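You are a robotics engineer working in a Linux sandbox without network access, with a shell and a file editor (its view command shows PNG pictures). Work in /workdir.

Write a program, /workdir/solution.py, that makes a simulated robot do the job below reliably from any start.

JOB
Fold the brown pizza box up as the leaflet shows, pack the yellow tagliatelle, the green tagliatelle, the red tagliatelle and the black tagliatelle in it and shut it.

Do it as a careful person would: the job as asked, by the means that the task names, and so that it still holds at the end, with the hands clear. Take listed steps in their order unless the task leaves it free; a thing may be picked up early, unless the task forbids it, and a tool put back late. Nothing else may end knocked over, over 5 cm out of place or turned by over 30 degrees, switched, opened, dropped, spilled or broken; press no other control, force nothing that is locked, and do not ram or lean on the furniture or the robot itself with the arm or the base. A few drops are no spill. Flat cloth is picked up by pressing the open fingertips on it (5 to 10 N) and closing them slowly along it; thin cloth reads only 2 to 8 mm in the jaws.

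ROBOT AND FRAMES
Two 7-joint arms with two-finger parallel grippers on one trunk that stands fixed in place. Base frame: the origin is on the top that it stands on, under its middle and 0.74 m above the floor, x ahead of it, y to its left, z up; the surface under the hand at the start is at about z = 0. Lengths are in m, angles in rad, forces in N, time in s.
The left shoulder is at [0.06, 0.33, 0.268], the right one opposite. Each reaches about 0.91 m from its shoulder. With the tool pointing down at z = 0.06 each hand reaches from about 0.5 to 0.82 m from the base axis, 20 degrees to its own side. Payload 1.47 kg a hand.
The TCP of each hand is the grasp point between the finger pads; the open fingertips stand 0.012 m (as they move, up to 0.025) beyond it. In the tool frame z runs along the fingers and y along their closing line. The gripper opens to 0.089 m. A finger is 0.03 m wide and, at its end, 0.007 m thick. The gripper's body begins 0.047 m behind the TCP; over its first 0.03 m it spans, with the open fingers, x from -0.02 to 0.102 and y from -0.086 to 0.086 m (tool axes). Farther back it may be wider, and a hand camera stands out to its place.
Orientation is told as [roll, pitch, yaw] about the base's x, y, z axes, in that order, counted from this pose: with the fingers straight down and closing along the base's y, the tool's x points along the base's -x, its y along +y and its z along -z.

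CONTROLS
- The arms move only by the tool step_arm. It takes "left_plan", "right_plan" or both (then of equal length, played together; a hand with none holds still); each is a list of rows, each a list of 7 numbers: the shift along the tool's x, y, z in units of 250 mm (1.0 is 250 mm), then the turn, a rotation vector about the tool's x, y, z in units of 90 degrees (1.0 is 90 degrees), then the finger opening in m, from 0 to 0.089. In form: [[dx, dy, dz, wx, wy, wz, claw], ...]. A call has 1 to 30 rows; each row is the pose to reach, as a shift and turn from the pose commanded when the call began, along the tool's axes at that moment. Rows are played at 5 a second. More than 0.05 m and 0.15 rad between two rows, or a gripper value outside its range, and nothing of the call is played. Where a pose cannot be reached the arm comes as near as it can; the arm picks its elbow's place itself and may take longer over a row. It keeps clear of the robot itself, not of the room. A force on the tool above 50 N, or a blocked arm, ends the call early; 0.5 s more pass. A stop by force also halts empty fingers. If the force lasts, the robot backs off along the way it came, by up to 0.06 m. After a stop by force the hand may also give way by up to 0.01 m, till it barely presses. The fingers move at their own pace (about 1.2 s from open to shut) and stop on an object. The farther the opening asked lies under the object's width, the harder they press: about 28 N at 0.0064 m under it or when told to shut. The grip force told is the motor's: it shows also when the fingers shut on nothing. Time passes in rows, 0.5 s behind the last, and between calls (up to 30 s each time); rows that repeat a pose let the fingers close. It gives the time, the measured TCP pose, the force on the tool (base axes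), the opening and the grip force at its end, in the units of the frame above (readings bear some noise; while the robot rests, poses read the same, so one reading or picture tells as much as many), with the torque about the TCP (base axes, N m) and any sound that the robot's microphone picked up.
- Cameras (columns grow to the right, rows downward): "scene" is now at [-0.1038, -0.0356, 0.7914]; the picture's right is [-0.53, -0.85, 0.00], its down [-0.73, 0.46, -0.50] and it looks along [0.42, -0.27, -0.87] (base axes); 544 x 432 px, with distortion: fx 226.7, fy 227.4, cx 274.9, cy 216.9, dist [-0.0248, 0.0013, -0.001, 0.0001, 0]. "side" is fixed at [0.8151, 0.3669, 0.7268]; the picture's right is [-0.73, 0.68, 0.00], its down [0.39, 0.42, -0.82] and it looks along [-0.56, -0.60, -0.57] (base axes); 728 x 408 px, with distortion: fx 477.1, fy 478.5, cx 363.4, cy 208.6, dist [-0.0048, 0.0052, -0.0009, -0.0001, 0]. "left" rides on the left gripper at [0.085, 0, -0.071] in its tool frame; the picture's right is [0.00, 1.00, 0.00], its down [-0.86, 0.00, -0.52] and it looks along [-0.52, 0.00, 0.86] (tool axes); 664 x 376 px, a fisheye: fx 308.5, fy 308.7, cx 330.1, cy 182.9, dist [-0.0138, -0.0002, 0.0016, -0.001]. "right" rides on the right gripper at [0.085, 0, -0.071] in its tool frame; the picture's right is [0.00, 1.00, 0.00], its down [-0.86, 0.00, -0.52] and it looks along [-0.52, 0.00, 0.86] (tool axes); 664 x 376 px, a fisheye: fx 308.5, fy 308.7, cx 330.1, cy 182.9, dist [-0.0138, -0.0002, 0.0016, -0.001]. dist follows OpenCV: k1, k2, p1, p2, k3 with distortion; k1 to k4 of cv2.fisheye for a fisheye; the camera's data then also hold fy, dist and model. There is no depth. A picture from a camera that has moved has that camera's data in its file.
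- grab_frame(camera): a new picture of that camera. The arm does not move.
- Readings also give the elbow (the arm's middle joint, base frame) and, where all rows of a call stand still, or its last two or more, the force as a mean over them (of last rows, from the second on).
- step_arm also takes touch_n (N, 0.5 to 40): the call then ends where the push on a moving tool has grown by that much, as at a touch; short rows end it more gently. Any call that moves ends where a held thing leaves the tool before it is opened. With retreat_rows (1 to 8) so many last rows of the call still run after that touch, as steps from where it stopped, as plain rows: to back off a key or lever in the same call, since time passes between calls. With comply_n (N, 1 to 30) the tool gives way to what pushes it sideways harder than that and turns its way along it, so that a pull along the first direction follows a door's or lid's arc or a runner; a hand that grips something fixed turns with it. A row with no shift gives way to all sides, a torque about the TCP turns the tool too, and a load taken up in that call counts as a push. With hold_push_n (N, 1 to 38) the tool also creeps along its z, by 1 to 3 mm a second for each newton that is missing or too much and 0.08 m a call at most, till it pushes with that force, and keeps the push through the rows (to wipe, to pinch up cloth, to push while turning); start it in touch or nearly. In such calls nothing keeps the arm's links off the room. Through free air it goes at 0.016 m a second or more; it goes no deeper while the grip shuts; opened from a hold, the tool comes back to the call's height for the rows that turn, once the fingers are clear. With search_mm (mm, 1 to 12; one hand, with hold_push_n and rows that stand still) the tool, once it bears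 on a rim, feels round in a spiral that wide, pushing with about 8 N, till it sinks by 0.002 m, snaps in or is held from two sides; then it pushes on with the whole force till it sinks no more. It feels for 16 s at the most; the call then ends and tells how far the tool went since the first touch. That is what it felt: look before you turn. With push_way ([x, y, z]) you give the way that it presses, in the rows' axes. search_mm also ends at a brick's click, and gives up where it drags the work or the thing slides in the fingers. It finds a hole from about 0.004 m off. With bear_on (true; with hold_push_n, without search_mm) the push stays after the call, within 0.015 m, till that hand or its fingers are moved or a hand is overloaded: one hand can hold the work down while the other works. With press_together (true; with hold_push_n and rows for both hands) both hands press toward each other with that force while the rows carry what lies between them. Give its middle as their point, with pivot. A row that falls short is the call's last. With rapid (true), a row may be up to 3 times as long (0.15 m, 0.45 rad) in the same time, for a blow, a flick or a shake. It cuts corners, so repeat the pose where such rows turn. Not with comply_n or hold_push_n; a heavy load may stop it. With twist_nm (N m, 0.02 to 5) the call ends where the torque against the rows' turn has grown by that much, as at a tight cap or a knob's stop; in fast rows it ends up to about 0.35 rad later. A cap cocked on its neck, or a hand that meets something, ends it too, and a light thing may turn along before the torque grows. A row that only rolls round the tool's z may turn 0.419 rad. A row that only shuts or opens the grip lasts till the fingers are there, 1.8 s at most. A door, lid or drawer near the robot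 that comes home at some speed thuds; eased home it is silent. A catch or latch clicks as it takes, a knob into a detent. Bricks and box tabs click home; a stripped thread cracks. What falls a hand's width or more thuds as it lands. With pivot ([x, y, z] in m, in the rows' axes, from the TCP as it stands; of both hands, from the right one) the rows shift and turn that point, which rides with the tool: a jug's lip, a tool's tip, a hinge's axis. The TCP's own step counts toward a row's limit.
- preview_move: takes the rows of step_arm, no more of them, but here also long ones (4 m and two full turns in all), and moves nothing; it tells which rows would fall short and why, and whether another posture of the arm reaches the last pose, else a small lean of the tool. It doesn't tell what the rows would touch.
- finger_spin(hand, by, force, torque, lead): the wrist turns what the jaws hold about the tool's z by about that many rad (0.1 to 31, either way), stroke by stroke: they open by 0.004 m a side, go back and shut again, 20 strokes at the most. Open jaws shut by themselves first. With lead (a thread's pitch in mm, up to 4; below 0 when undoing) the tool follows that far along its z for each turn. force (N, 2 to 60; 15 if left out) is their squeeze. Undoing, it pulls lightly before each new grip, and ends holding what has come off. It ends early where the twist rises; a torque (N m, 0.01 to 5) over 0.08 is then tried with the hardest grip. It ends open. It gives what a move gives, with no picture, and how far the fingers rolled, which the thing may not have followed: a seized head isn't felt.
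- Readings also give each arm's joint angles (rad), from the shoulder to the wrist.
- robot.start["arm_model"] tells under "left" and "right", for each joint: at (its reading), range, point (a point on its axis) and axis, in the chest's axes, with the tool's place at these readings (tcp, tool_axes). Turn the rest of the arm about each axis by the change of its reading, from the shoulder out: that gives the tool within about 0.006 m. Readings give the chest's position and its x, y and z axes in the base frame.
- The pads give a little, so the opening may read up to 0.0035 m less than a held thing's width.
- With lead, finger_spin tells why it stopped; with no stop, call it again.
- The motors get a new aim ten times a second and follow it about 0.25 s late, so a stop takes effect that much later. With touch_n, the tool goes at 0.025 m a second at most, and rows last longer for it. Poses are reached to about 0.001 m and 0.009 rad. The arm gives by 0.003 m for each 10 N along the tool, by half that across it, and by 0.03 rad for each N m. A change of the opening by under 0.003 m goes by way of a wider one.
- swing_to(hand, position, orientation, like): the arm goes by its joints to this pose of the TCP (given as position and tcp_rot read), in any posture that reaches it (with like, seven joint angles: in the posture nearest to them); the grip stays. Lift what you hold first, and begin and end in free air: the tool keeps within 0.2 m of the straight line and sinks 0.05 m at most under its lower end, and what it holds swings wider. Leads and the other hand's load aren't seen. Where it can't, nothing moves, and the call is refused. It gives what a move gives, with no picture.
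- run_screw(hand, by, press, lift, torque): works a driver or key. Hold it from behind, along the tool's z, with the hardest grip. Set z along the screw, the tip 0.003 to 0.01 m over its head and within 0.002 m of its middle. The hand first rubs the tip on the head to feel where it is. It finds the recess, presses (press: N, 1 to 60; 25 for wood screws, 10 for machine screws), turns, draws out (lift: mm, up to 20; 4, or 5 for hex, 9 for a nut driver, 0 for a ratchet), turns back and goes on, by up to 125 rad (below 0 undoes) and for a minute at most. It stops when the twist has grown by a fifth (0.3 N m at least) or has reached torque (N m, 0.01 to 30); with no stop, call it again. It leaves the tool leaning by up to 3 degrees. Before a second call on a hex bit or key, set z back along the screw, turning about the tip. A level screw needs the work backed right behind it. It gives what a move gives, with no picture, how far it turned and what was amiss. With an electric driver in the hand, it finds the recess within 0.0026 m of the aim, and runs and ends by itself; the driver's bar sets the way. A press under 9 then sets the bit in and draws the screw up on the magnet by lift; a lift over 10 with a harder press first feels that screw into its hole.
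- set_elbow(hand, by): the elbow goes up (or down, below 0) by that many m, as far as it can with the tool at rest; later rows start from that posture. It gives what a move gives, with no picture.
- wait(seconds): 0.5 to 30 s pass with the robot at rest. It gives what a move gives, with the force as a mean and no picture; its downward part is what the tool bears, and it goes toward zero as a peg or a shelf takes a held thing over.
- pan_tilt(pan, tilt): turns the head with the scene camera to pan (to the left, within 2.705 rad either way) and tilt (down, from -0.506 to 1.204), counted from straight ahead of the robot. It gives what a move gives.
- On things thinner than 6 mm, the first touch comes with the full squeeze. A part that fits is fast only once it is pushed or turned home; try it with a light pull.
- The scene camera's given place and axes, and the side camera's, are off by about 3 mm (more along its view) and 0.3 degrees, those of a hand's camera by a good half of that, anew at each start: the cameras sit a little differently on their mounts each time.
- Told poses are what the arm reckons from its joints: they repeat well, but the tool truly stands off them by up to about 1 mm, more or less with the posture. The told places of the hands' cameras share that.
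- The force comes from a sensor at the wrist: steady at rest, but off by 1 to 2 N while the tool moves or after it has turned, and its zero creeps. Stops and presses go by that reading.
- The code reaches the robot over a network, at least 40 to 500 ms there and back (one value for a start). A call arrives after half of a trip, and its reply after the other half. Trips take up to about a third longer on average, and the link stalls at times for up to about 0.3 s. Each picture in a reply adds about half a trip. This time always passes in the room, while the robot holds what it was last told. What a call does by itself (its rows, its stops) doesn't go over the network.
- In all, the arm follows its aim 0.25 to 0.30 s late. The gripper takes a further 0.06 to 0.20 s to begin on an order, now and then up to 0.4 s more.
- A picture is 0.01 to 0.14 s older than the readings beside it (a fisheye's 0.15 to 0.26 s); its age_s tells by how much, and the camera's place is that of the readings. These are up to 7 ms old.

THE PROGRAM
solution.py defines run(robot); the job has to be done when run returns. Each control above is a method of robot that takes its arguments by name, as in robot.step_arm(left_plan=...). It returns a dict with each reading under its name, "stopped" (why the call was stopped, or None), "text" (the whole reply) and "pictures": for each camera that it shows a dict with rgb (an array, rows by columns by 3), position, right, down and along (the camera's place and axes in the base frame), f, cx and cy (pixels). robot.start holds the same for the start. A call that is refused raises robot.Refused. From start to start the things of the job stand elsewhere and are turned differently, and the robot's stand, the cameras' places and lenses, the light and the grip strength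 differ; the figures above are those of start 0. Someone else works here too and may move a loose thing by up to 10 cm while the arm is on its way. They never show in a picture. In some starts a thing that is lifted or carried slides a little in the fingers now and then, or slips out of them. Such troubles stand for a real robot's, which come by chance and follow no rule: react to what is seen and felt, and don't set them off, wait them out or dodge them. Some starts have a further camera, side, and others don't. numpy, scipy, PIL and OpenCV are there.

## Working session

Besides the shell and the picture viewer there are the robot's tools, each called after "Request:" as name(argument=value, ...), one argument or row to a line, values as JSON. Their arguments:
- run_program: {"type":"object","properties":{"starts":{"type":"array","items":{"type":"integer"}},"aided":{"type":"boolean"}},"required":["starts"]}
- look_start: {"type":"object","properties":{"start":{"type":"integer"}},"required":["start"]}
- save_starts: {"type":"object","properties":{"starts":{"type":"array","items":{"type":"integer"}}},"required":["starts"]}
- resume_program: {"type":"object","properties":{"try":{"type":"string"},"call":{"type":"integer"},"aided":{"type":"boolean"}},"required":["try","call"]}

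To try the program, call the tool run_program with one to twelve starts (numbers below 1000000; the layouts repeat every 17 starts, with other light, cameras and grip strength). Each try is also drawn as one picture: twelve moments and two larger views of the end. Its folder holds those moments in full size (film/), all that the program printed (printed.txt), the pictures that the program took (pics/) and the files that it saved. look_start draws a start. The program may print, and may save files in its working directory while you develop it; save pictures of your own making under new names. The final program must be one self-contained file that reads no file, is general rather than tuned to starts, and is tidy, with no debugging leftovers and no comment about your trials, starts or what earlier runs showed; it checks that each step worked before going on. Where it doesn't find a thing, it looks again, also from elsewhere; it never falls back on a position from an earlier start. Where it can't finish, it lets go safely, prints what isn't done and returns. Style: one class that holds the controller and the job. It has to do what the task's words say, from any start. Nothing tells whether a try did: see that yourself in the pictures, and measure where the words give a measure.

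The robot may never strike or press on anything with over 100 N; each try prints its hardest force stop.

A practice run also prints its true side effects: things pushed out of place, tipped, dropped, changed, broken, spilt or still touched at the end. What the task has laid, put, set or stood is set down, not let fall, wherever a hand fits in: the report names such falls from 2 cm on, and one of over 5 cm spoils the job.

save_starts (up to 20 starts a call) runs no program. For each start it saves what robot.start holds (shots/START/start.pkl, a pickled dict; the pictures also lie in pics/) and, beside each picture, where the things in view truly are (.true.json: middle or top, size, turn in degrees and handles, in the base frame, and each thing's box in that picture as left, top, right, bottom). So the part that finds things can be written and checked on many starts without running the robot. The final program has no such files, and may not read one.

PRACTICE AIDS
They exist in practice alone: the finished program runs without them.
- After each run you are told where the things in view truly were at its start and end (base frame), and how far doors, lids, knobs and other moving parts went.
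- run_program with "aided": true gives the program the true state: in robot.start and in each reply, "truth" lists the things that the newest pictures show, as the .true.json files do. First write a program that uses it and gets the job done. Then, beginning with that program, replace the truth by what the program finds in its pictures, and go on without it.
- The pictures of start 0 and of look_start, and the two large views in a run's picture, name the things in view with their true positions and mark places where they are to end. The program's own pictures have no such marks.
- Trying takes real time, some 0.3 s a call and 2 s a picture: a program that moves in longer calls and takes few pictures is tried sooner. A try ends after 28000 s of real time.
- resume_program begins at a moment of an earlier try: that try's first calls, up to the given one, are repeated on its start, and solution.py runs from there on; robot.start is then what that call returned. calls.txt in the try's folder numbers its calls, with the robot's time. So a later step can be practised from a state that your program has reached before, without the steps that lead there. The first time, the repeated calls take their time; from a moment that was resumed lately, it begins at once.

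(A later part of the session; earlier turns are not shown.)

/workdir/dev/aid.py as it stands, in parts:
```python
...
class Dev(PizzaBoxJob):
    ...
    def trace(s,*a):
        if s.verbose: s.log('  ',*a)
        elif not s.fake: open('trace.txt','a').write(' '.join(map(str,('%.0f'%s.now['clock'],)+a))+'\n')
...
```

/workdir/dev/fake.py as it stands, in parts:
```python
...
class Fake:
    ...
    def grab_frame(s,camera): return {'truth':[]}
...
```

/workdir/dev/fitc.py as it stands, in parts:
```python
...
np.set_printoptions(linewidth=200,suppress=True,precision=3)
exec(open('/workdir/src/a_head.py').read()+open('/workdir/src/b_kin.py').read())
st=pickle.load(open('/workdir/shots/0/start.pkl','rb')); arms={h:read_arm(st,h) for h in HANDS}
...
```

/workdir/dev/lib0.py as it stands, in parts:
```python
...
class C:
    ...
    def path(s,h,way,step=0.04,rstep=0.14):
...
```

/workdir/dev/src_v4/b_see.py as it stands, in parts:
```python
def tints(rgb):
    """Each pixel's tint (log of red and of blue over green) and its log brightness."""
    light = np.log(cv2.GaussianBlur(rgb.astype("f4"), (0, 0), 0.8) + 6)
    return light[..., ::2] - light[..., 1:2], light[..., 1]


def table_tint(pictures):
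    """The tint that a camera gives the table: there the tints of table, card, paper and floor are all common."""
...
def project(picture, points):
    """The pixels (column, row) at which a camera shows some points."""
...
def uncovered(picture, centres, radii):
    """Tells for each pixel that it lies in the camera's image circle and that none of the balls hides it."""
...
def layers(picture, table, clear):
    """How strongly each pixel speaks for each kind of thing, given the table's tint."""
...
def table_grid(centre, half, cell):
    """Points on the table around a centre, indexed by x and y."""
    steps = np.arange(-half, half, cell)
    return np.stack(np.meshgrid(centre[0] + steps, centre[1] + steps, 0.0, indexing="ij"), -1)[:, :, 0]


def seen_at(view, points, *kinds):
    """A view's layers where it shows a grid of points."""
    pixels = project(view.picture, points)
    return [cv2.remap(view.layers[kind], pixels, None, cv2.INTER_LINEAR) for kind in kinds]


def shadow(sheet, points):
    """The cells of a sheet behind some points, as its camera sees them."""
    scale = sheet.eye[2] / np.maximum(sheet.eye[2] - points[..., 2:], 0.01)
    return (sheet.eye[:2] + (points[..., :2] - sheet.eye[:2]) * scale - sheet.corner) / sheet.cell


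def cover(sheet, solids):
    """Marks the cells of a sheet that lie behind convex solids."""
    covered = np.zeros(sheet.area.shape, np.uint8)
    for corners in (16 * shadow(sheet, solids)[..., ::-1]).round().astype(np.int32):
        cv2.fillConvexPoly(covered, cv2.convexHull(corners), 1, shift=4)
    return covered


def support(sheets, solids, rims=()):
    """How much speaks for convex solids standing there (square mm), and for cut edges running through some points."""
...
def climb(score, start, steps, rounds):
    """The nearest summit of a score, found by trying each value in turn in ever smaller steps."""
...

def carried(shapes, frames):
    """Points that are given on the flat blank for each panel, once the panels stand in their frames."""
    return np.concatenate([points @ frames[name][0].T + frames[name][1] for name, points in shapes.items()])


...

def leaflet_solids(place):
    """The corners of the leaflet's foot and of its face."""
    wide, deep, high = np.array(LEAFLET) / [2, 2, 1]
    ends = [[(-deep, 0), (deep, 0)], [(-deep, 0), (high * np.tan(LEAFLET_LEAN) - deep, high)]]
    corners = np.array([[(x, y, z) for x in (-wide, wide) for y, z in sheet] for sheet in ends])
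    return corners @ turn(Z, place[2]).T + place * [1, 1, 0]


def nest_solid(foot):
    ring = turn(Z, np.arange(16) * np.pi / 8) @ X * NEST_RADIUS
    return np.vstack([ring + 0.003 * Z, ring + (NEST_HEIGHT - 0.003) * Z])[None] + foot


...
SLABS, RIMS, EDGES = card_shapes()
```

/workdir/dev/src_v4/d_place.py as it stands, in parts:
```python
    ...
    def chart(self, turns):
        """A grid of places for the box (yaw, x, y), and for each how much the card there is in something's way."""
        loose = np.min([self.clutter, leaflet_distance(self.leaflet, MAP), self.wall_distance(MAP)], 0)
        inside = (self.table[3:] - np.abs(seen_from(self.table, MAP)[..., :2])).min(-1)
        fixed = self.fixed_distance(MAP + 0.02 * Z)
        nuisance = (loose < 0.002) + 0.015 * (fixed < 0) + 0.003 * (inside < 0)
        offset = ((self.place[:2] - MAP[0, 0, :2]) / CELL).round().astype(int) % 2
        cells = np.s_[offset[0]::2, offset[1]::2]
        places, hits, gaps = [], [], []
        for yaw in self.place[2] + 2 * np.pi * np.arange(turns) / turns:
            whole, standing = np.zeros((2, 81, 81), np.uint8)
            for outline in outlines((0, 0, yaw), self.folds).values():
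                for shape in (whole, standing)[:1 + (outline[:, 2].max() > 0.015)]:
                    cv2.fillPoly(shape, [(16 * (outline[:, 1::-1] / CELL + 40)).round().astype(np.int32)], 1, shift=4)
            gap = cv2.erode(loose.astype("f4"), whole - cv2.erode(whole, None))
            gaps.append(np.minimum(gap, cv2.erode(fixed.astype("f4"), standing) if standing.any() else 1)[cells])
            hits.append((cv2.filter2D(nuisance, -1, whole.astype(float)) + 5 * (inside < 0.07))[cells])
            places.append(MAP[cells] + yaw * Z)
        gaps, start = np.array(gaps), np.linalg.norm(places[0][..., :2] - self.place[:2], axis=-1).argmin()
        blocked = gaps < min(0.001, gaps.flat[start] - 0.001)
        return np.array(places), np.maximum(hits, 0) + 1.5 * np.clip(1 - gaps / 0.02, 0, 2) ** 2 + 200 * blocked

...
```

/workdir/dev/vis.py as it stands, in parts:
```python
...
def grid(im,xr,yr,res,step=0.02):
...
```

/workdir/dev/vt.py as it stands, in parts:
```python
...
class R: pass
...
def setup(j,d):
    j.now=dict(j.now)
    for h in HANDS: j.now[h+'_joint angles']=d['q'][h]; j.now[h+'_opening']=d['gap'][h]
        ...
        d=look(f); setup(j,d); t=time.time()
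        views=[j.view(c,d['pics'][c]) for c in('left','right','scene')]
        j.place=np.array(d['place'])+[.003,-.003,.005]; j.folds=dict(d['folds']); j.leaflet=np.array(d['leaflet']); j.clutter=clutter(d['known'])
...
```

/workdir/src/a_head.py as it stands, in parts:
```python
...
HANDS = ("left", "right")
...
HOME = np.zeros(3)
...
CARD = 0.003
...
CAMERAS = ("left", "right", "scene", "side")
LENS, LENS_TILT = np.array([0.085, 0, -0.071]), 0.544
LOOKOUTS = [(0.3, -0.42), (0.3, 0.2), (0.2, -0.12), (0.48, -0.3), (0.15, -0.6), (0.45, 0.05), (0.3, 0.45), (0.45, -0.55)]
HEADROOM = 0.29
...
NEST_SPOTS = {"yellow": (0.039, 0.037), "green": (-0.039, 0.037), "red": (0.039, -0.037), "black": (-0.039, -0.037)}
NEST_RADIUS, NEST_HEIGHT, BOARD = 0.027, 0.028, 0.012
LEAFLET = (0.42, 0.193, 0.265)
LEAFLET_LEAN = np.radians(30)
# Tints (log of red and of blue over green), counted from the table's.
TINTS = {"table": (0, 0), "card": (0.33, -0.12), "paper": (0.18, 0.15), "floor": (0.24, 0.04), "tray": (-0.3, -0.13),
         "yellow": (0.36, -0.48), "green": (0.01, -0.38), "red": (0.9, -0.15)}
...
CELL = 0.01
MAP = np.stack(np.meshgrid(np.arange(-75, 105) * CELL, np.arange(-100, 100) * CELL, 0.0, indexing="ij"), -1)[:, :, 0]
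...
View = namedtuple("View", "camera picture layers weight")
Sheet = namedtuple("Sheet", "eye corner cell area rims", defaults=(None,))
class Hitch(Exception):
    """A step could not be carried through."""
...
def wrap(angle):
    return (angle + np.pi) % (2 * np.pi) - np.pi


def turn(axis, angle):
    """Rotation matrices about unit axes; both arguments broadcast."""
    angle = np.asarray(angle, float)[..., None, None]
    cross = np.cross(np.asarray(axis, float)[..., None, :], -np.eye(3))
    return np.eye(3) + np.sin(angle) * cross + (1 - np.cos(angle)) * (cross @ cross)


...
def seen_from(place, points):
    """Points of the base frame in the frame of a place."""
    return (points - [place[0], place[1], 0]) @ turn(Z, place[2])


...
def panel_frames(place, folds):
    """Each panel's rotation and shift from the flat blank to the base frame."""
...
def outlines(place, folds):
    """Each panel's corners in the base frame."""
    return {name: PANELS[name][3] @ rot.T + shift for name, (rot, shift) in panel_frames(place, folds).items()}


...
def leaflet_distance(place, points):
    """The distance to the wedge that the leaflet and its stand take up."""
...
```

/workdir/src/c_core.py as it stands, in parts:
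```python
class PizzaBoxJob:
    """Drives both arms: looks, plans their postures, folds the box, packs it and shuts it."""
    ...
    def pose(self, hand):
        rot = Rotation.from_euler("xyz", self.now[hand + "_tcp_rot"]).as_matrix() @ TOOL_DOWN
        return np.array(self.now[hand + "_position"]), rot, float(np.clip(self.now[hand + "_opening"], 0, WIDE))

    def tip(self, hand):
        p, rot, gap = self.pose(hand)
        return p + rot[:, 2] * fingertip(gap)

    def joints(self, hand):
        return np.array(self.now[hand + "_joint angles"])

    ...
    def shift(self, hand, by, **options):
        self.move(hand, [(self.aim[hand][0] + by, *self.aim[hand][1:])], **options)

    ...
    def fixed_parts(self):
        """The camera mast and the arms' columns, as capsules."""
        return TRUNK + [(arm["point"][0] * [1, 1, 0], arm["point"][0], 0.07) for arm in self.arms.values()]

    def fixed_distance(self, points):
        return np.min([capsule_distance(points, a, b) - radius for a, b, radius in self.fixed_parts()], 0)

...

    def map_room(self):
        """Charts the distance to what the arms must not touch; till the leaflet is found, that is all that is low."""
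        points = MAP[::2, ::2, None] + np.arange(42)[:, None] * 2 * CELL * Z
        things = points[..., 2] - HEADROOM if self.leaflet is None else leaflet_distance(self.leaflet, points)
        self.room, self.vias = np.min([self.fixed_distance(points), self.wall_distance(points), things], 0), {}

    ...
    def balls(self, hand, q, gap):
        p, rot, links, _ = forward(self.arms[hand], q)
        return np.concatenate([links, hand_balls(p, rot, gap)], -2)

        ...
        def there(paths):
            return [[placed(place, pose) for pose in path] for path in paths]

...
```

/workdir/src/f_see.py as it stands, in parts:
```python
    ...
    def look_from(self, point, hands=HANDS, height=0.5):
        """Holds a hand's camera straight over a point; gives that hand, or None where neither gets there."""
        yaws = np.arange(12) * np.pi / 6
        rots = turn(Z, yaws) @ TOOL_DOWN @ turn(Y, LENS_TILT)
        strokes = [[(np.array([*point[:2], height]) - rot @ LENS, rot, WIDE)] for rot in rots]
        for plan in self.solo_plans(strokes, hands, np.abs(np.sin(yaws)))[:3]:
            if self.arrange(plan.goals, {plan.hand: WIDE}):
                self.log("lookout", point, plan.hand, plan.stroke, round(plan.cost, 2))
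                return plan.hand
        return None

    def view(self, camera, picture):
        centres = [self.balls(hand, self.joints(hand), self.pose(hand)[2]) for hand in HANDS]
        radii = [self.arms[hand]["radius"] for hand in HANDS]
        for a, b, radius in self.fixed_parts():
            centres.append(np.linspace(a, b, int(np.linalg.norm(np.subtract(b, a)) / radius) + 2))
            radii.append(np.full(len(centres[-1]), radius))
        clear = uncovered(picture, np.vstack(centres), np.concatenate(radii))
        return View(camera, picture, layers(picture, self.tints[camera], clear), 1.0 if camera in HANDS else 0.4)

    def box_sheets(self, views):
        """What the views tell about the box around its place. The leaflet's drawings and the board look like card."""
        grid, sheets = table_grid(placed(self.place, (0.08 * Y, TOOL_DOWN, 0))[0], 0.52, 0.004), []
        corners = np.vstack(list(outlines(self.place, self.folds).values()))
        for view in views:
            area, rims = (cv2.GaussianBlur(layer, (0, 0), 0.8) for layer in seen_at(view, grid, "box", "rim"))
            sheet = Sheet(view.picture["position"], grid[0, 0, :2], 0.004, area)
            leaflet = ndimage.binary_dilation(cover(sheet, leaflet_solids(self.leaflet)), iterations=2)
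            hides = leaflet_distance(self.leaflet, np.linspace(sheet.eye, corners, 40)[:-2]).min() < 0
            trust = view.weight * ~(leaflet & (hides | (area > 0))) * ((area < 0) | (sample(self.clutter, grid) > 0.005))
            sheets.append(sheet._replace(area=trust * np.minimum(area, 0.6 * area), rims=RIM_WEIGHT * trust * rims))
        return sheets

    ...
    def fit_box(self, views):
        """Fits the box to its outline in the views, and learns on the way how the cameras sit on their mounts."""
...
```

View /workdir/pics/m.png

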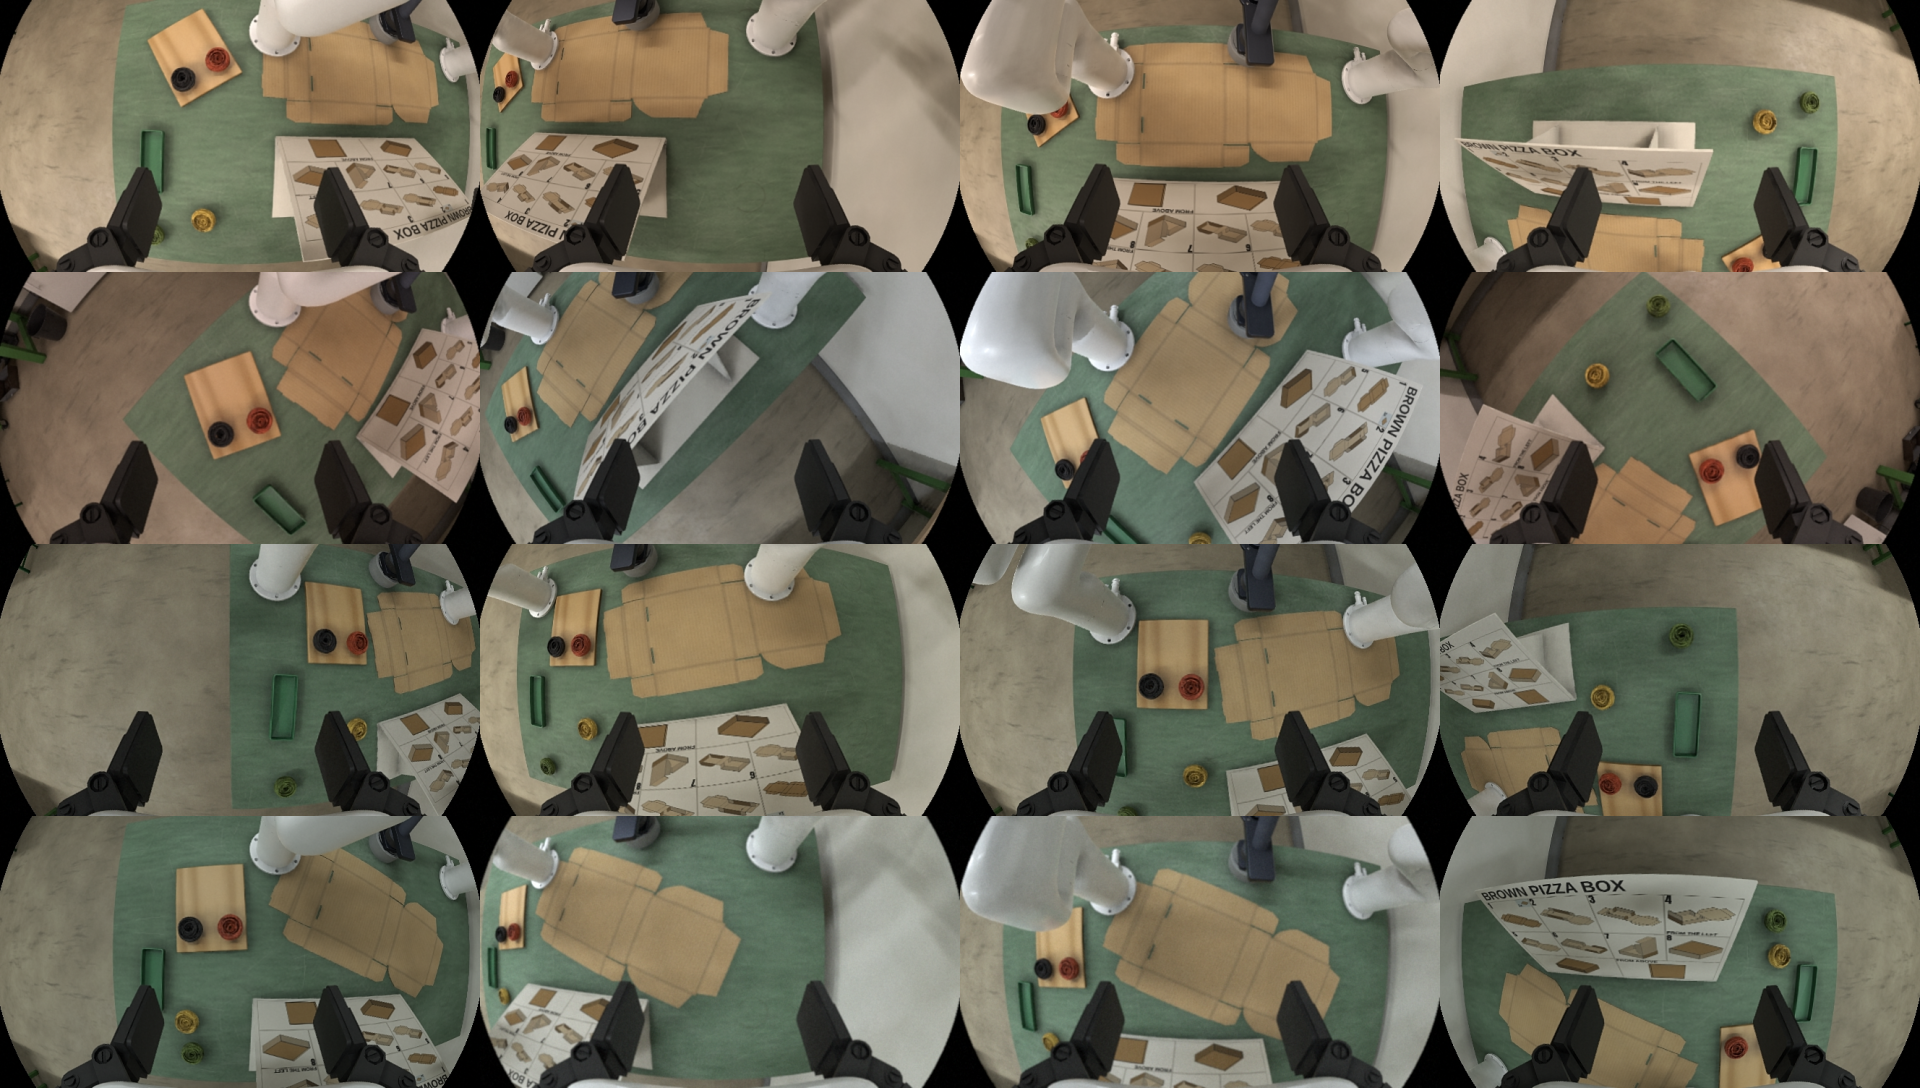

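```bash
cd /workdir && python - <<'E'
def sub(f,a,b,n=1):
    s=open(f).read(); assert s.count(a)>=1,(f,a); open(f,'w').write(s.replace(a,b) if n==0 else s.replace(a,b,n))
sub('src/a_head.py','''LOOKOUTS = [(0.3, -0.42), (0.3, 0.2), (0.2, -0.12), (0.48, -0.3), (0.15, -0.6), (0.45, 0.05), (0.3, 0.45), (0.45, -0.55)]''',
'''LOOKOUTS = [(0.3, -0.42), (0.3, 0.2), (0.2, -0.12), (0.48, -0.3), (0.2, -0.6), (0.5, 0.1), (0.3, 0.4), (0.45, -0.55)]''')
sub('src/b_see.py','''def shadow(sheet, points):''','''def lay_out(view, grid, **worth):
    """A sheet on a grid, where each kind of thing that the view shows counts as given."""
    area = sum(value * layer for value, layer in zip(worth.values(), seen_at(view, grid, *worth)))
    return Sheet(view.picture["position"], grid[0, 0, :2], grid[1, 0, 0] - grid[0, 0, 0], view.weight * area)


def shadow(sheet, points):''')
sub('src/b_see.py','''def carried(shapes, frames):''','''def standing(solids, place):
    return solids @ turn(Z, place[2]).T + place * [1, 1, 0]


def locate(sheets, solids):
    """Searches the whole map for the place at which some solids get the most support; gives it and that support."""
    def score(place):
        return support(sheets, standing(solids, place))

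    above, evidence, starts = Sheet(1000 * Z, -40 * CELL, CELL, np.empty((81, 81))), sum(sheet.area for sheet in sheets), []
    for yaw in np.arange(24) * np.pi / 12:
        fit = cv2.filter2D(evidence, -1, cover(above, standing(solids, yaw * Z)).astype("f4"), borderType=cv2.BORDER_CONSTANT)
        starts.append(MAP.reshape(-1, 3)[fit.argmax()] + yaw * Z)
    return max((climb(score, start, np.diag([0.03, 0.03, 0.12]), 5) for start in sorted(starts, key=score)[-6:]),
               key=lambda entry: entry[1])


def carried(shapes, frames):''')
sub('src/b_see.py','''def leaflet_solids(place):
    """The corners of the leaflet's foot and of its face."""
    wide, deep, high = np.array(LEAFLET) / [2, 2, 1]
    ends = [[(-deep, 0), (deep, 0)], [(-deep, 0), (high * np.tan(LEAFLET_LEAN) - deep, high)]]
    corners = np.array([[(x, y, z) for x in (-wide, wide) for y, z in sheet] for sheet in ends])
    return corners @ turn(Z, place[2]).T + place * [1, 1, 0]
''','''def leaflet_solids(place):
    """The corners of the leaflet's foot and of its face."""
    wide, deep, high = np.array(LEAFLET) / [2, 2, 1]
    ends = [[(-deep, 0), (deep, 0)], [(-deep, 0), (high * np.tan(LEAFLET_LEAN) - deep, high)]]
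    return standing(np.array([[(x, y, z) for x in (-wide, wide) for y, z in sheet] for sheet in ends]), place)
''')
s=open('src/f_see.py').read()
a=s.index('    def view(self, camera, picture):'); b=s.index('    def box_sheets')
s=s[:a]+'''    def shot(self, camera, picture=None):
        """A picture, and the pixels in it that the robot doesn't hide."""
        picture = picture or self.robot.grab_frame(camera=camera)["pictures"][camera]
        centres = [self.balls(hand, self.joints(hand), self.pose(hand)[2]) for hand in HANDS]
        radii = [self.arms[hand]["radius"] for hand in HANDS]
        for a, b, radius in self.fixed_parts():
            centres.append(np.linspace(a, b, int(np.linalg.norm(np.subtract(b, a)) / radius) + 2))
            radii.append(np.full(len(centres[-1]), radius))
        return camera, picture, uncovered(picture, np.vstack(centres), np.concatenate(radii))

    def view(self, camera, picture, clear):
        return View(camera, picture, layers(picture, self.tints[camera], clear), 1.0 if camera in HANDS else 0.4)

    def views(self, *cameras):
        return [self.view(*self.shot(camera)) for camera in cameras]

    def survey(self):
        """Looks down on the table from several points till everything on it is found."""
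        shots = [self.shot(*entry) for entry in self.now["pictures"].items() if entry[0] in CAMERAS]
        self.map_room()
        for hand in HANDS:
            self.shift(hand, max(HEADROOM + 0.05 - self.tip(hand)[2], 0) * Z)
        for count, point in enumerate(LOOKOUTS, 1):
            shots += [self.shot(hand) for hand in self.look_from(point, [("right",), ("left",), HANDS][min(count, 3) - 1])]
            if count >= 4 and self.find_all(shots):
                self.map_room()
                return
        raise Hitch("the box and the leaflet are not to be seen")

    def find_all(self, shots):
        """Finds the table, the leaflet, the blank, the nests and whatever else lies about."""
        for camera in {shot[0] for shot in shots}:
            self.tints[camera] = table_tint([picture for name, picture, _ in shots if name == camera])
        views = [self.view(*shot) for shot in shots]
        green = sum(lay_out(view, MAP, table=1).area for view in views)
        top = ndimage.binary_opening(green > 0.5 + sum(lay_out(view, MAP, floor=0.5).area for view in views), iterations=3)
        if top.sum() < 1000:
            return False
        parts = ndimage.label(ndimage.binary_dilation(top, iterations=12))[0]
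        top &= parts == np.bincount(parts[top]).argmax()
        centre, size, yaw = cv2.minAreaRect(MAP[top][:, :2].astype("f4"))
        yaw = (yaw + 90 * (size[0] > size[1]) + 90) % 180 - 90
        self.table = np.array([*centre, np.radians(yaw), *np.sort(size) / 2 + CELL / 2])
        inside = self.table_margin(MAP) > 0
        sheets = [lay_out(view, MAP, paper=0.6, floor=0.3, table=-1) for view in views]
        leaflet, paper = locate([sheet._replace(area=np.minimum(sheet.area, inside)) for sheet in sheets], leaflet_solids(HOME))
        sheets = [lay_out(view, MAP, box=1) for view in views]
        open_to = [cover(sheet, leaflet_solids(leaflet)) == 0 for sheet in sheets]
        blank = carried(SLABS, panel_frames(HOME, {}))
        place, card = locate([sheet._replace(area=sheet.area * seen * inside) for sheet, seen in zip(sheets, open_to)], blank)
        self.trace("support", paper, card)
        if min(paper, card) < 30000:
            return False
        other = sum(lay_out(view, MAP, seen=1, table=-1).area * seen for view, seen in zip(views, open_to))
        under = ndimage.binary_dilation(cover(sheets[0], standing(blank, place)))
        loose = ndimage.binary_opening((other > 0.5) & (other > 4 * green) & inside & ~under, np.ones((3, 3)))
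        self.leaflet, self.place, self.clutter = leaflet, place, np.maximum(ndimage.distance_transform_edt(~loose) - 0.5, 0) * CELL
        self.fit_box(views)
        for colour in NEST_SPOTS:
            self.find_nest(colour, views)
        bare = loose & (2 * sum(lay_out(view, MAP, card=1).area for view in views) < other)
        self.odds = np.array([point for point in MAP[bare]
                              if all(np.linalg.norm((point - foot)[:2]) > 0.05 for foot in self.nests.values())]).reshape(-1, 3)
        return True

    def find_nest(self, colour, views):
        """Finds a nest by its colour, and by the colour around it whether it stands on the table, the board or the box."""
        def evidence(grid, chosen):
            sheets = [lay_out(view, grid, seen=-1, **{colour: 2}) for view in chosen]
            return [sheet._replace(area=sheet.area * ((cover(sheet, leaflet_solids(self.leaflet)) == 0) | (sheet.eye[2] < 0.3))) for sheet in sheets]

        votes = sum(np.maximum(sheet.area, 0.15 * sheet.area) for sheet in evidence(MAP + 0.02 * Z, views))
        votes = cv2.GaussianBlur(votes, (0, 0), 1.5) * (self.table_margin(MAP) > 0.01)
        foot = MAP.reshape(-1, 3)[votes.argmax()]
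        ring = foot + turn(Z, np.arange(24).reshape(4, 6) * np.pi / 12) @ X * 0.036
        card, table = np.sum([view.weight * np.sum(seen_at(view, ring, "card", "table"), (1, 2)) for view in views], 0)
        on_box = any(cv2.pointPolygonTest(outline[:, :2].astype("f4"), foot[:2], False) > 0
                     for outline in outlines(self.place, self.folds).values() if outline[:, 2].max() < 0.01)
        level = CARD if on_box else BOARD if card > table else 0.0
        sheets = evidence(table_grid(foot, 0.1, 0.001), views)
        foot, _ = climb(lambda foot: support(sheets, nest_solid(foot)), foot + level * Z, 0.008 * np.eye(3)[:2], 4)
        good = [support([sheet._replace(area=np.maximum(sheet.area, 0))], nest_solid(foot)) for sheet in sheets]
        self.trace("nest", colour, foot, votes.max(), np.round(good))
        if sum(good) < 1000:
            return False
        self.nests[colour] = foot
        return True

'''+s[b:]
s=s.replace('''gives that hand, or None where neither gets there."""''','''lists the hand that got there, if any."""''').replace('''                return plan.hand
        return None''','''                return [plan.hand]
        return []''')
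open('src/f_see.py','w').write(s)
sub('src/c_core.py','''    def map_room(self):''','''    def table_margin(self, points):
        """How far inside the table's edges some points lie."""
        return (self.table[3:] - np.abs(seen_from(self.table, points)[..., :2])).min(-1)

    def map_room(self):''')
sub('src/d_place.py','''        inside = (self.table[3:] - np.abs(seen_from(self.table, MAP)[..., :2])).min(-1)
        fixed = self.fixed_distance(MAP + 0.02 * Z)
''','''        inside, fixed = self.table_margin(MAP), self.fixed_distance(MAP + 0.02 * Z)
''')
sub('dev/vt.py',"j.view(c,d['pics'][c])","j.view(*j.shot(c,d['pics'][c]))")
E
cat > dev/st.py <<'E'
"""Offline test of the survey."""
from vt import *
import vt
def load(n):
    d=pickle.load(open('/workdir/runs/047_start%s/survey.pkl'%n,'rb')); r=R(); r.start=d['start']; j=PizzaBoxJob(r); j.log=lambda *a,**k:0; j.trace=(lambda *a:print('    ',*a)) if V else j.log; shots=[]
    for s in d['shots']:
        setup(j,s)
        for c,p in s['pics'].items():
            if c in SKIP or c=='scene' and s is not d['shots'][0]: continue
            shots.append(j.shot(c,{**p,'rgb':cv2.imdecode(p['rgb'],1)}))
    return d,j,shots
V=0; SKIP=()
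if __name__=='__main__':
    for kv in sys.argv[1:]:
        if '=' in kv: exec(kv)
    ims=[]
    for n in [a for a in sys.argv[1:] if '=' not in a] or (17,20,21,23,27,31,32,33):
        d,j,shots=load(n); t=time.time(); ok=j.find_all(shots); k=d['known']
        if not ok: print(n,'NOT FOUND',j.table); continue
        lf=np.array([*k['leaflet']['centre'][:2],np.radians(k['leaflet']['yaw'])]); e=lambda a,b:np.r_[(a-b)[:2]*1000,np.degrees(wrap(a[2]-b[2]))].round(1)
        print(n,'%.1fs'%(time.time()-t),'table',j.table*[1,1,57.3,1,1],'leaf',e(j.leaflet,lf),'box',e(j.place,d['tplace']),*['%s%s'%(c[0],(1000*(j.nests[c]-[*k[c+' tagliatelle']['centre'][:2],k[c+' tagliatelle']['foot_top_z'][0]])).round() if c in j.nests else '??') for c in NEST_SPOTS])
        im=np.zeros(MAP.shape,np.uint8); im[j.table_margin(MAP)>0]=(60,110,60); im[j.clutter==0]=(0,0,255); im[leaflet_distance(j.leaflet,MAP)<0]=255
        im[tuple(((j.odds-MAP[0,0])/CELL).round().astype(int).T[:2])]=(255,0,255)
        im[cover(Sheet(1000*Z,MAP[0,0,:2],CELL,im[...,0]),carried(SLABS,panel_frames(j.place,{})))>0]=(80,160,200)
        ims.append(cv2.resize(im[::-1,::-1][10:-25,10:-10],None,fx=2,fy=2,interpolation=0))
    while len(ims)%4: ims.append(ims[0]*0)
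    cv2.imwrite('/workdir/pics/m.png',np.vstack([np.hstack(ims[i:i+4]) for i in range(0,len(ims),4)]))
E
OMP_NUM_THREADS=1 python dev/st.py V=1
```

```text
     support 446534.03784429614 508398.28247819183
     nest yellow [ 0.51 -0.5   0.  ] 1.9553806 [ 794.   95.    0.  882. 2426.    0.    0. 2343.]
     nest green [ 0.56 -0.63  0.  ] 2.6408079 [ 864. 3942.  786. 1025. 1051.    0.  809. 2473.]
     nest red [ 0.14 -0.46  0.01] 3.6461074 [ 915. 3322.    0.    0. 2556. 3199. 1000. 2187.]
     nest black [ 0.18 -0.54  0.01] 2.9738328 [ 758. 2667.    0.  182. 2213. 2371. 2503.    0.]
17 1.3s table [ 0.29 -0.14  0.    0.35  0.61] leaf [-0.2  0.4 -0.7] box [ 0.3  2.1 -0. ] y[0. 4. 0.] g[-1.  0.  0.] r[-1.  1.  0.] b[-3.  0.  0.]
     support 282712.1327972627 442629.37661755644
     nest yellow [ 0.55 -0.12  0.  ] 3.296393 [1058. 3380. 2438.  993.    0.    0. 1674. 2510.]
     nest green [ 0.71 -0.26  0.  ] 1.1817242 [1038.   18.    0.  602.    0.    0.    0. 2501.]
     nest red [ 0.34 -0.38  0.01] 4.344511 [1190. 2914. 3657.    0. 2513. 3416.  229. 2562.]
     nest black [ 0.37 -0.46  0.01] 4.555096 [ 935. 2515. 3297.    0. 2242. 2418. 2638. 1763.]
20 1.3s table [ 0.16 -0.04 45.    0.36  0.6 ] leaf [-2.8 -0.8  0.4] box [-0.6 -1.3  0.1] y[-2.  0.  0.] g[0. 0. 0.] r[-1. -1.  0.] b[ 0. -1.  0.]
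     support 311717.8897707612 366128.3111656557
     nest yellow [ 0.54 -0.1   0.  ] 3.2866962 [1093. 3112. 2382.  555.    0.    0. 2266. 2551.]
     nest green [ 0.66 -0.18  0.  ] 2.8131187 [1179. 3316. 2898. 1180.    1.    0.    0. 2488.]
     nest red [ 0.37 -0.35  0.01] 4.2697196 [1215. 2764. 3210.    0. 2411. 3130.    0. 2312.]
     nest black [ 0.4  -0.43  0.01] 3.7518604 [ 959. 2487. 2828.    0. 2228. 2237.  330. 1941.]
21 1.3s table [ 0.16 -0.04 45.    0.36  0.6 ] leaf [-0.7 -0.1  0.5] box [ 0.9 -1.   0. ] y[ 1. -2.  0.] g[-1. -2.  0.] r[ 1. -1.  0.] b[ 1. -3.  0.]
     support 367844.8293976143 533471.9940288002
     nest yellow [ 0.43 -0.13  0.  ] 4.9661484 [1027. 2656. 2513.  673. 2107. 2566. 2516. 2378.]
     nest green [ 0.57 -0.31  0.  ] 4.188392 [   0. 2893. 2577. 1238. 2765. 2560. 1167. 2413.]
     nest red [ 0.22 -0.14  0.01] 3.8913984 [1101.    0.    0. 1317. 2929. 2915. 2473. 2943.]
     nest black [ 0.22 -0.22  0.01] 3.3097334 [ 496.    0.    0.  951. 2402. 2521. 2297. 2515.]
23 1.3s table [0.29 0.16 0.   0.35 0.6 ] leaf [ 1.6  4.6 -0.2] box [-2.1 -1.3 -0. ] y[-2.  0.  0.] g[0. 1. 0.] r[-1.  0.  0.] b[-2.  0.  0.]
     support 385587.10390847473 382241.937476825
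     nest yellow [ 0.48 -0.53  0.  ] 2.5113966 [  97. 3119.   41.  462. 2427.  741.    0. 2358.]
     nest green [ 0.56 -0.65  0.  ] 2.4195194 [1071. 4183.    0.  924.    0.    0. 1128. 2542.]
     nest red [ 0.18 -0.48  0.01] 4.056919 [1003. 3648.    0.    0. 2371. 3207. 2588. 1937.]
     nest black [ 0.18 -0.57  0.01] 3.082387 [ 811. 2873.    0.    0. 2168. 1906. 2171.    0.]
27 1.3s table [ 0.29 -0.14  0.    0.35  0.61] leaf [-2.  -2.4  0.6] box [-0.6 -1.7  0.3] y[1. 1. 0.] g[ 4. -1.  0.] r[ 1. -2.  0.] b[ 0. -3.  0.]
     support 327596.0074374225 314585.4490979536
     nest yellow [ 0.55 -0.12  0.  ] 2.8670566 [   0. 2899. 1890.  923.    0.    0. 1915. 2446.]
     nest green [ 0.54 -0.27  0.  ] 4.8332977 [ 914. 2717. 2581. 1023. 2544. 2599. 2223. 2374.]
     nest red [ 0.19 -0.14  0.01] 3.218621 [   0.    0.    0.  514. 2706. 2736. 2367. 2779.]
     nest black [ 0.2  -0.23  0.01] 2.808167 [   0.    0.    0.   12. 2359. 2503. 2169. 2470.]
31 1.3s table [0.29 0.16 0.   0.35 0.6 ] leaf [ 3.7  1.1 -1.2] box [-1.2  0.2 -0.1] y[ 0. -1.  0.] g[-1. -1.  0.] r[ 0. -1.  0.] b[ 0. -1.  0.]
     support 314242.708237656 587930.3067429933
     nest yellow [ 0.47 -0.54  0.  ] 3.8683457 [1027. 1977. 2916. 1904. 2405. 2665.  246. 2366.]
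     nest green [ 0.55 -0.53  0.  ] 2.9934099 [1049. 3948.    0. 1854. 2619.    0.    0. 2444.]
     nest red [ 0.25 -0.44  0.01] 4.649453 [1226. 3616.    0. 1858. 2411. 3122. 2666. 2740.]
     nest black [ 0.26 -0.53  0.01] 3.479443 [ 994. 3234.    0. 1325. 2272. 2330. 2372.    3.]
32 1.2s table [ 0.29 -0.14  0.    0.35  0.6 ] leaf [ 1.7  0.9 -1. ] box [-1.6  0.2  0.2] y[-1.  1.  0.] g[-1.  0.  0.] r[-1.  0.  0.] b[ 1. -1.  0.]
     support 462259.02861077996 558887.481305528
     nest yellow [ 0.49 -0.52  0.  ] 3.9620976 [ 641. 2783. 2641.  858. 2438. 1848.    0. 2233.]
     nest green [ 0.55 -0.62  0.  ] 3.393125 [ 789. 3027. 2934.  913.  831.   54. 1578. 2500.]
     nest red [ 0.29 -0.43  0.01] 4.3257775 [   0. 2781.  766. 1001. 2405. 3305. 2790. 2227.]
     nest black [ 0.29 -0.52  0.01] 2.8580067 [   0. 2164.    0.  856. 2191. 2295. 2599.    0.]
33 1.2s table [ 0.29 -0.15  0.    0.35  0.6 ] leaf [-0.2 -0.8  0.6] box [-1.9  0.5  0.2] y[-3.  2.  0.] g[-3.  2.  0.] r[-3.  1.  0.] b[-3.  2.  0.]
```

View /workdir/pics/m.png

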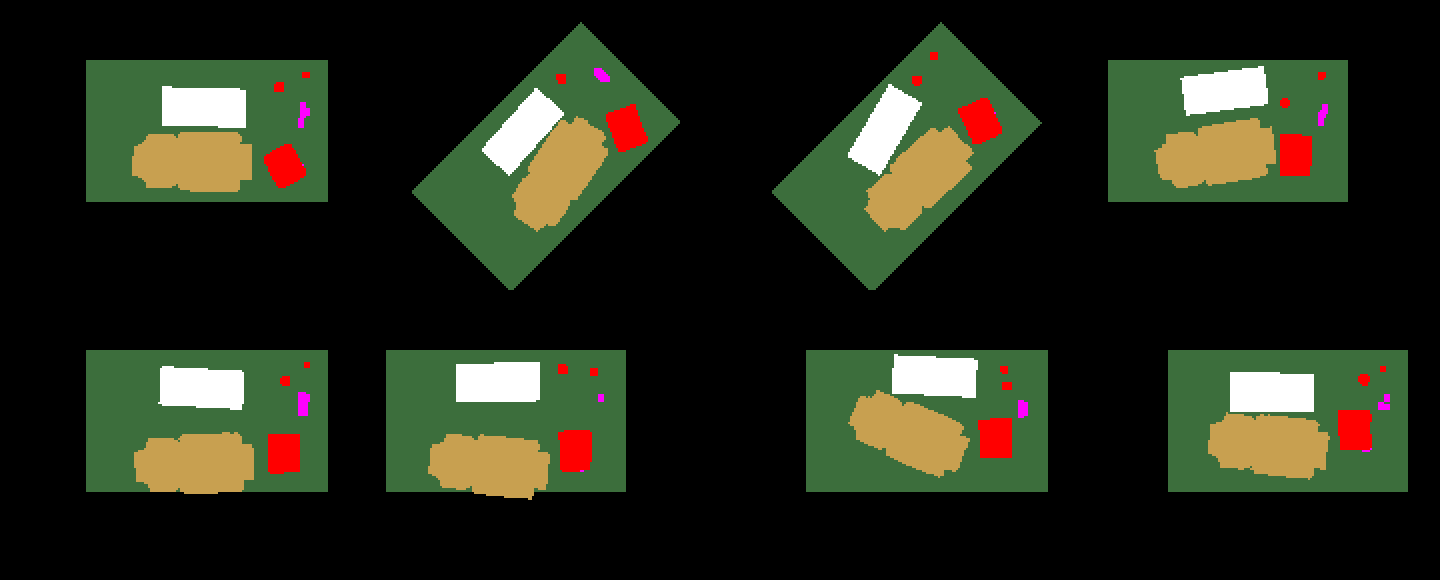

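```bash
cd /workdir && cat > /tmp/s2.py <<'E'
import sys; sys.path.insert(0,'/workdir/dev')
from st import *
for n in (17,20,21,23,27,31,32,33):
    d,j,shots=load(n); j.find_all(shots); k=d['known']['crumb tray']
    g=np.stack(np.meshgrid(np.linspace(-.065,.065,20),np.linspace(-.02,.02,8),0.01,indexing='ij'),-1)[:,:,0]
    g=standing(g,np.array([*k['centre'][:2],np.radians(k['yaw'])])); out=[]
    for c,p,clear in shots:
        t,l=tints(p['rgb']); px=project(p,g); m=cv2.remap(clear.astype('f4'),px,None,1)>0.9
        if m.sum()>80:
            v=cv2.remap(t,px,None,1)[m]-j.tints[c]; out.append('%s%s'%(c[:2],np.median(v,0).round(2)))
    print(n,*out)
E
OMP_NUM_THREADS=1 python /tmp/s2.py; OMP_NUM_THREADS=1 python dev/st.py "SKIP=('side',)"
```

```text
17 sc[-0.22 -0.07] ri[-0.33 -0.15] le[-0.27 -0.11] ri[-0.23 -0.09] le[-0.2  -0.05] ri[-0.27 -0.11]
20 sc[-0.25 -0.1 ] ri[-0.27 -0.12] le[-0.26 -0.09] si[0.19 0.11] ri[-0.19 -0.07] le[-0.2  -0.06] ri[-0.21 -0.08]
21 sc[-0.26 -0.09] ri[-0.26 -0.1 ] le[-0.21 -0.08] si[0.01 0.08] ri[-0.21 -0.08] le[-0.14 -0.03] ri[-0.22 -0.08]
23 sc[-0.3  -0.12] ri[-0.24 -0.1 ] le[-0.24 -0.09] si[-0.18 -0.05] ri[-0.25 -0.09] le[-0.24 -0.09] ri[-0.16 -0.04]
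27 ri[-0.35 -0.16] ri[-0.25 -0.1 ] le[-0.22 -0.08] ri[-0.26 -0.1 ]
31 sc[-0.33 -0.13] si[-0.2  -0.07] ri[-0.25 -0.1 ] le[-0.26 -0.09] ri[-0.14 -0.03]
32 sc[-0.24 -0.08] ri[-0.36 -0.15] si[-0.33 -0.13] ri[-0.23 -0.08] le[-0.24 -0.08] ri[-0.16 -0.04]
33 ri[-0.23 -0.1 ] si[-0.16 -0.03] ri[-0.22 -0.09] le[-0.21 -0.07] ri[-0.17 -0.05]
17 1.3s table [ 0.29 -0.14  0.    0.35  0.61] leaf [-0.2  0.4 -0.7] box [ 0.3  2.1 -0.1] y[1. 4. 0.] g[-1.  0.  0.] r[-1.  1.  0.] b[-3.  0.  0.]
20 1.2s table [ 0.33 -0.21 45.    0.35  0.36] leaf [-2.8 -1.4  0.4] box [  9.7 -29.6 157.4] y[-2.  0.  0.] g[0. 0. 0.] r[-1. -2. -9.] b[ 0. -4. -9.]
21 1.2s table [ 0.16 -0.03 45.    0.35  0.6 ] leaf [-0.7 -0.1  0.5] box [ 0.5 -1.1  0.1] y[ 1. -2.  0.] g[-1. -3.  0.] r[ 1. -1.  0.] b[ 1. -3.  0.]
23 1.2s table [0.28 0.16 0.   0.35 0.6 ] leaf [ 1.6  4.6 -0.2] box [-2.1 -1.3  0. ] y[-1.  0.  0.] g[-1.  1.  0.] r[-2.  0.  0.] b[-2.  0.  0.]
27 1.2s table [ 0.29 -0.14  0.61  0.35  0.61] leaf [-2.  -3.6  0.6] box [-0.6 -1.6  0.3] y[1. 1. 0.] g[ 4. -1.  0.] r[ 1. -2.  0.] b[ 0. -3.  0.]
31 1.2s table [0.29 0.16 0.   0.35 0.6 ] leaf [ 3.7  1.1 -1.2] box [-1.2 -0.  -0.1] y[ 0. -2.  0.] g[-1. -1.  0.] r[ 0. -1.  0.] b[-1.  0.  0.]
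32 1.2s table [ 0.29 -0.14  0.55  0.35  0.6 ] leaf [ 1.7  0.9 -1. ] box [-1.7  0.1  0.2] y[-2.  2.  0.] g[-1.  0.  0.] r[-1.  0.  0.] b[ 1. -1.  0.]
33 1.2s table [ 0.29 -0.14  0.    0.35  0.59] leaf [-0.2 -0.8  0.6] box [-2.   0.4  0.2] y[-3.  3.  0.] g[-3.  3.  0.] r[-3.  2.  0.] b[-5.  2.  0.]
```

```bash
cd /workdir && sed -i 's/"tray": (-0.3, -0.13)/"tray": (-0.22, -0.08)/' src/a_head.py && sed -i 's/binary_dilation(top, iterations=12)/binary_dilation(top, iterations=25)/; s/(other > 0.5) \& (other > 4 \* green)/(other > 0.5) \& (other > 2 * green)/' src/f_see.py && OMP_NUM_THREADS=1 python dev/st.py "SKIP=('side',)"
```

```text
17 1.2s table [ 0.29 -0.14  0.    0.35  0.61] leaf [-0.2  0.4 -0.7] box [ 0.3  2.1 -0.1] y[1. 4. 0.] g[-1.  0.  0.] r[-1.  1.  0.] b[-3.  0.  0.]
20 1.1s table [ 0.16 -0.04 45.    0.35  0.6 ] leaf [-2.8 -1.4  0.4] box [-0.8 -1.6  0.2] y[-2.  0.  0.] g[0. 0. 0.] r[-1. -1.  0.] b[ 0. -1.  0.]
21 1.1s table [ 0.16 -0.03 45.    0.35  0.6 ] leaf [-0.7 -0.1  0.5] box [ 0.5 -1.1  0.1] y[ 1. -2.  0.] g[-1. -3.  0.] r[ 1. -1.  0.] b[ 1. -3.  0.]
23 1.1s table [0.28 0.16 0.   0.35 0.6 ] leaf [ 1.6  4.6 -0.2] box [-2.1 -1.3  0. ] y[-1.  0.  0.] g[-1.  1.  0.] r[-2.  0.  0.] b[-2.  0.  0.]
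27 1.1s table [ 0.29 -0.14  0.61  0.35  0.61] leaf [-2.  -3.6  0.6] box [-0.6 -1.6  0.3] y[1. 1. 0.] g[ 4. -1.  0.] r[ 1. -2.  0.] b[ 0. -3.  0.]
31 1.2s table [0.29 0.16 0.   0.35 0.6 ] leaf [ 3.7  1.1 -1.2] box [-1.2 -0.  -0.1] y[ 0. -2.  0.] g[-1. -1.  0.] r[ 0. -1.  0.] b[-1.  0.  0.]
32 1.1s table [ 0.29 -0.14  0.55  0.35  0.6 ] leaf [ 1.7  0.9 -1. ] box [-1.7  0.1  0.2] y[-2.  2.  0.] g[-1.  0.  0.] r[-1.  0.  0.] b[ 1. -1.  0.]
33 1.1s table [ 0.29 -0.14  0.    0.35  0.59] leaf [-0.2 -0.8  0.6] box [-2.   0.4  0.2] y[-3.  3.  0.] g[-3.  3.  0.] r[-3.  2.  0.] b[-5.  2.  0.]
```

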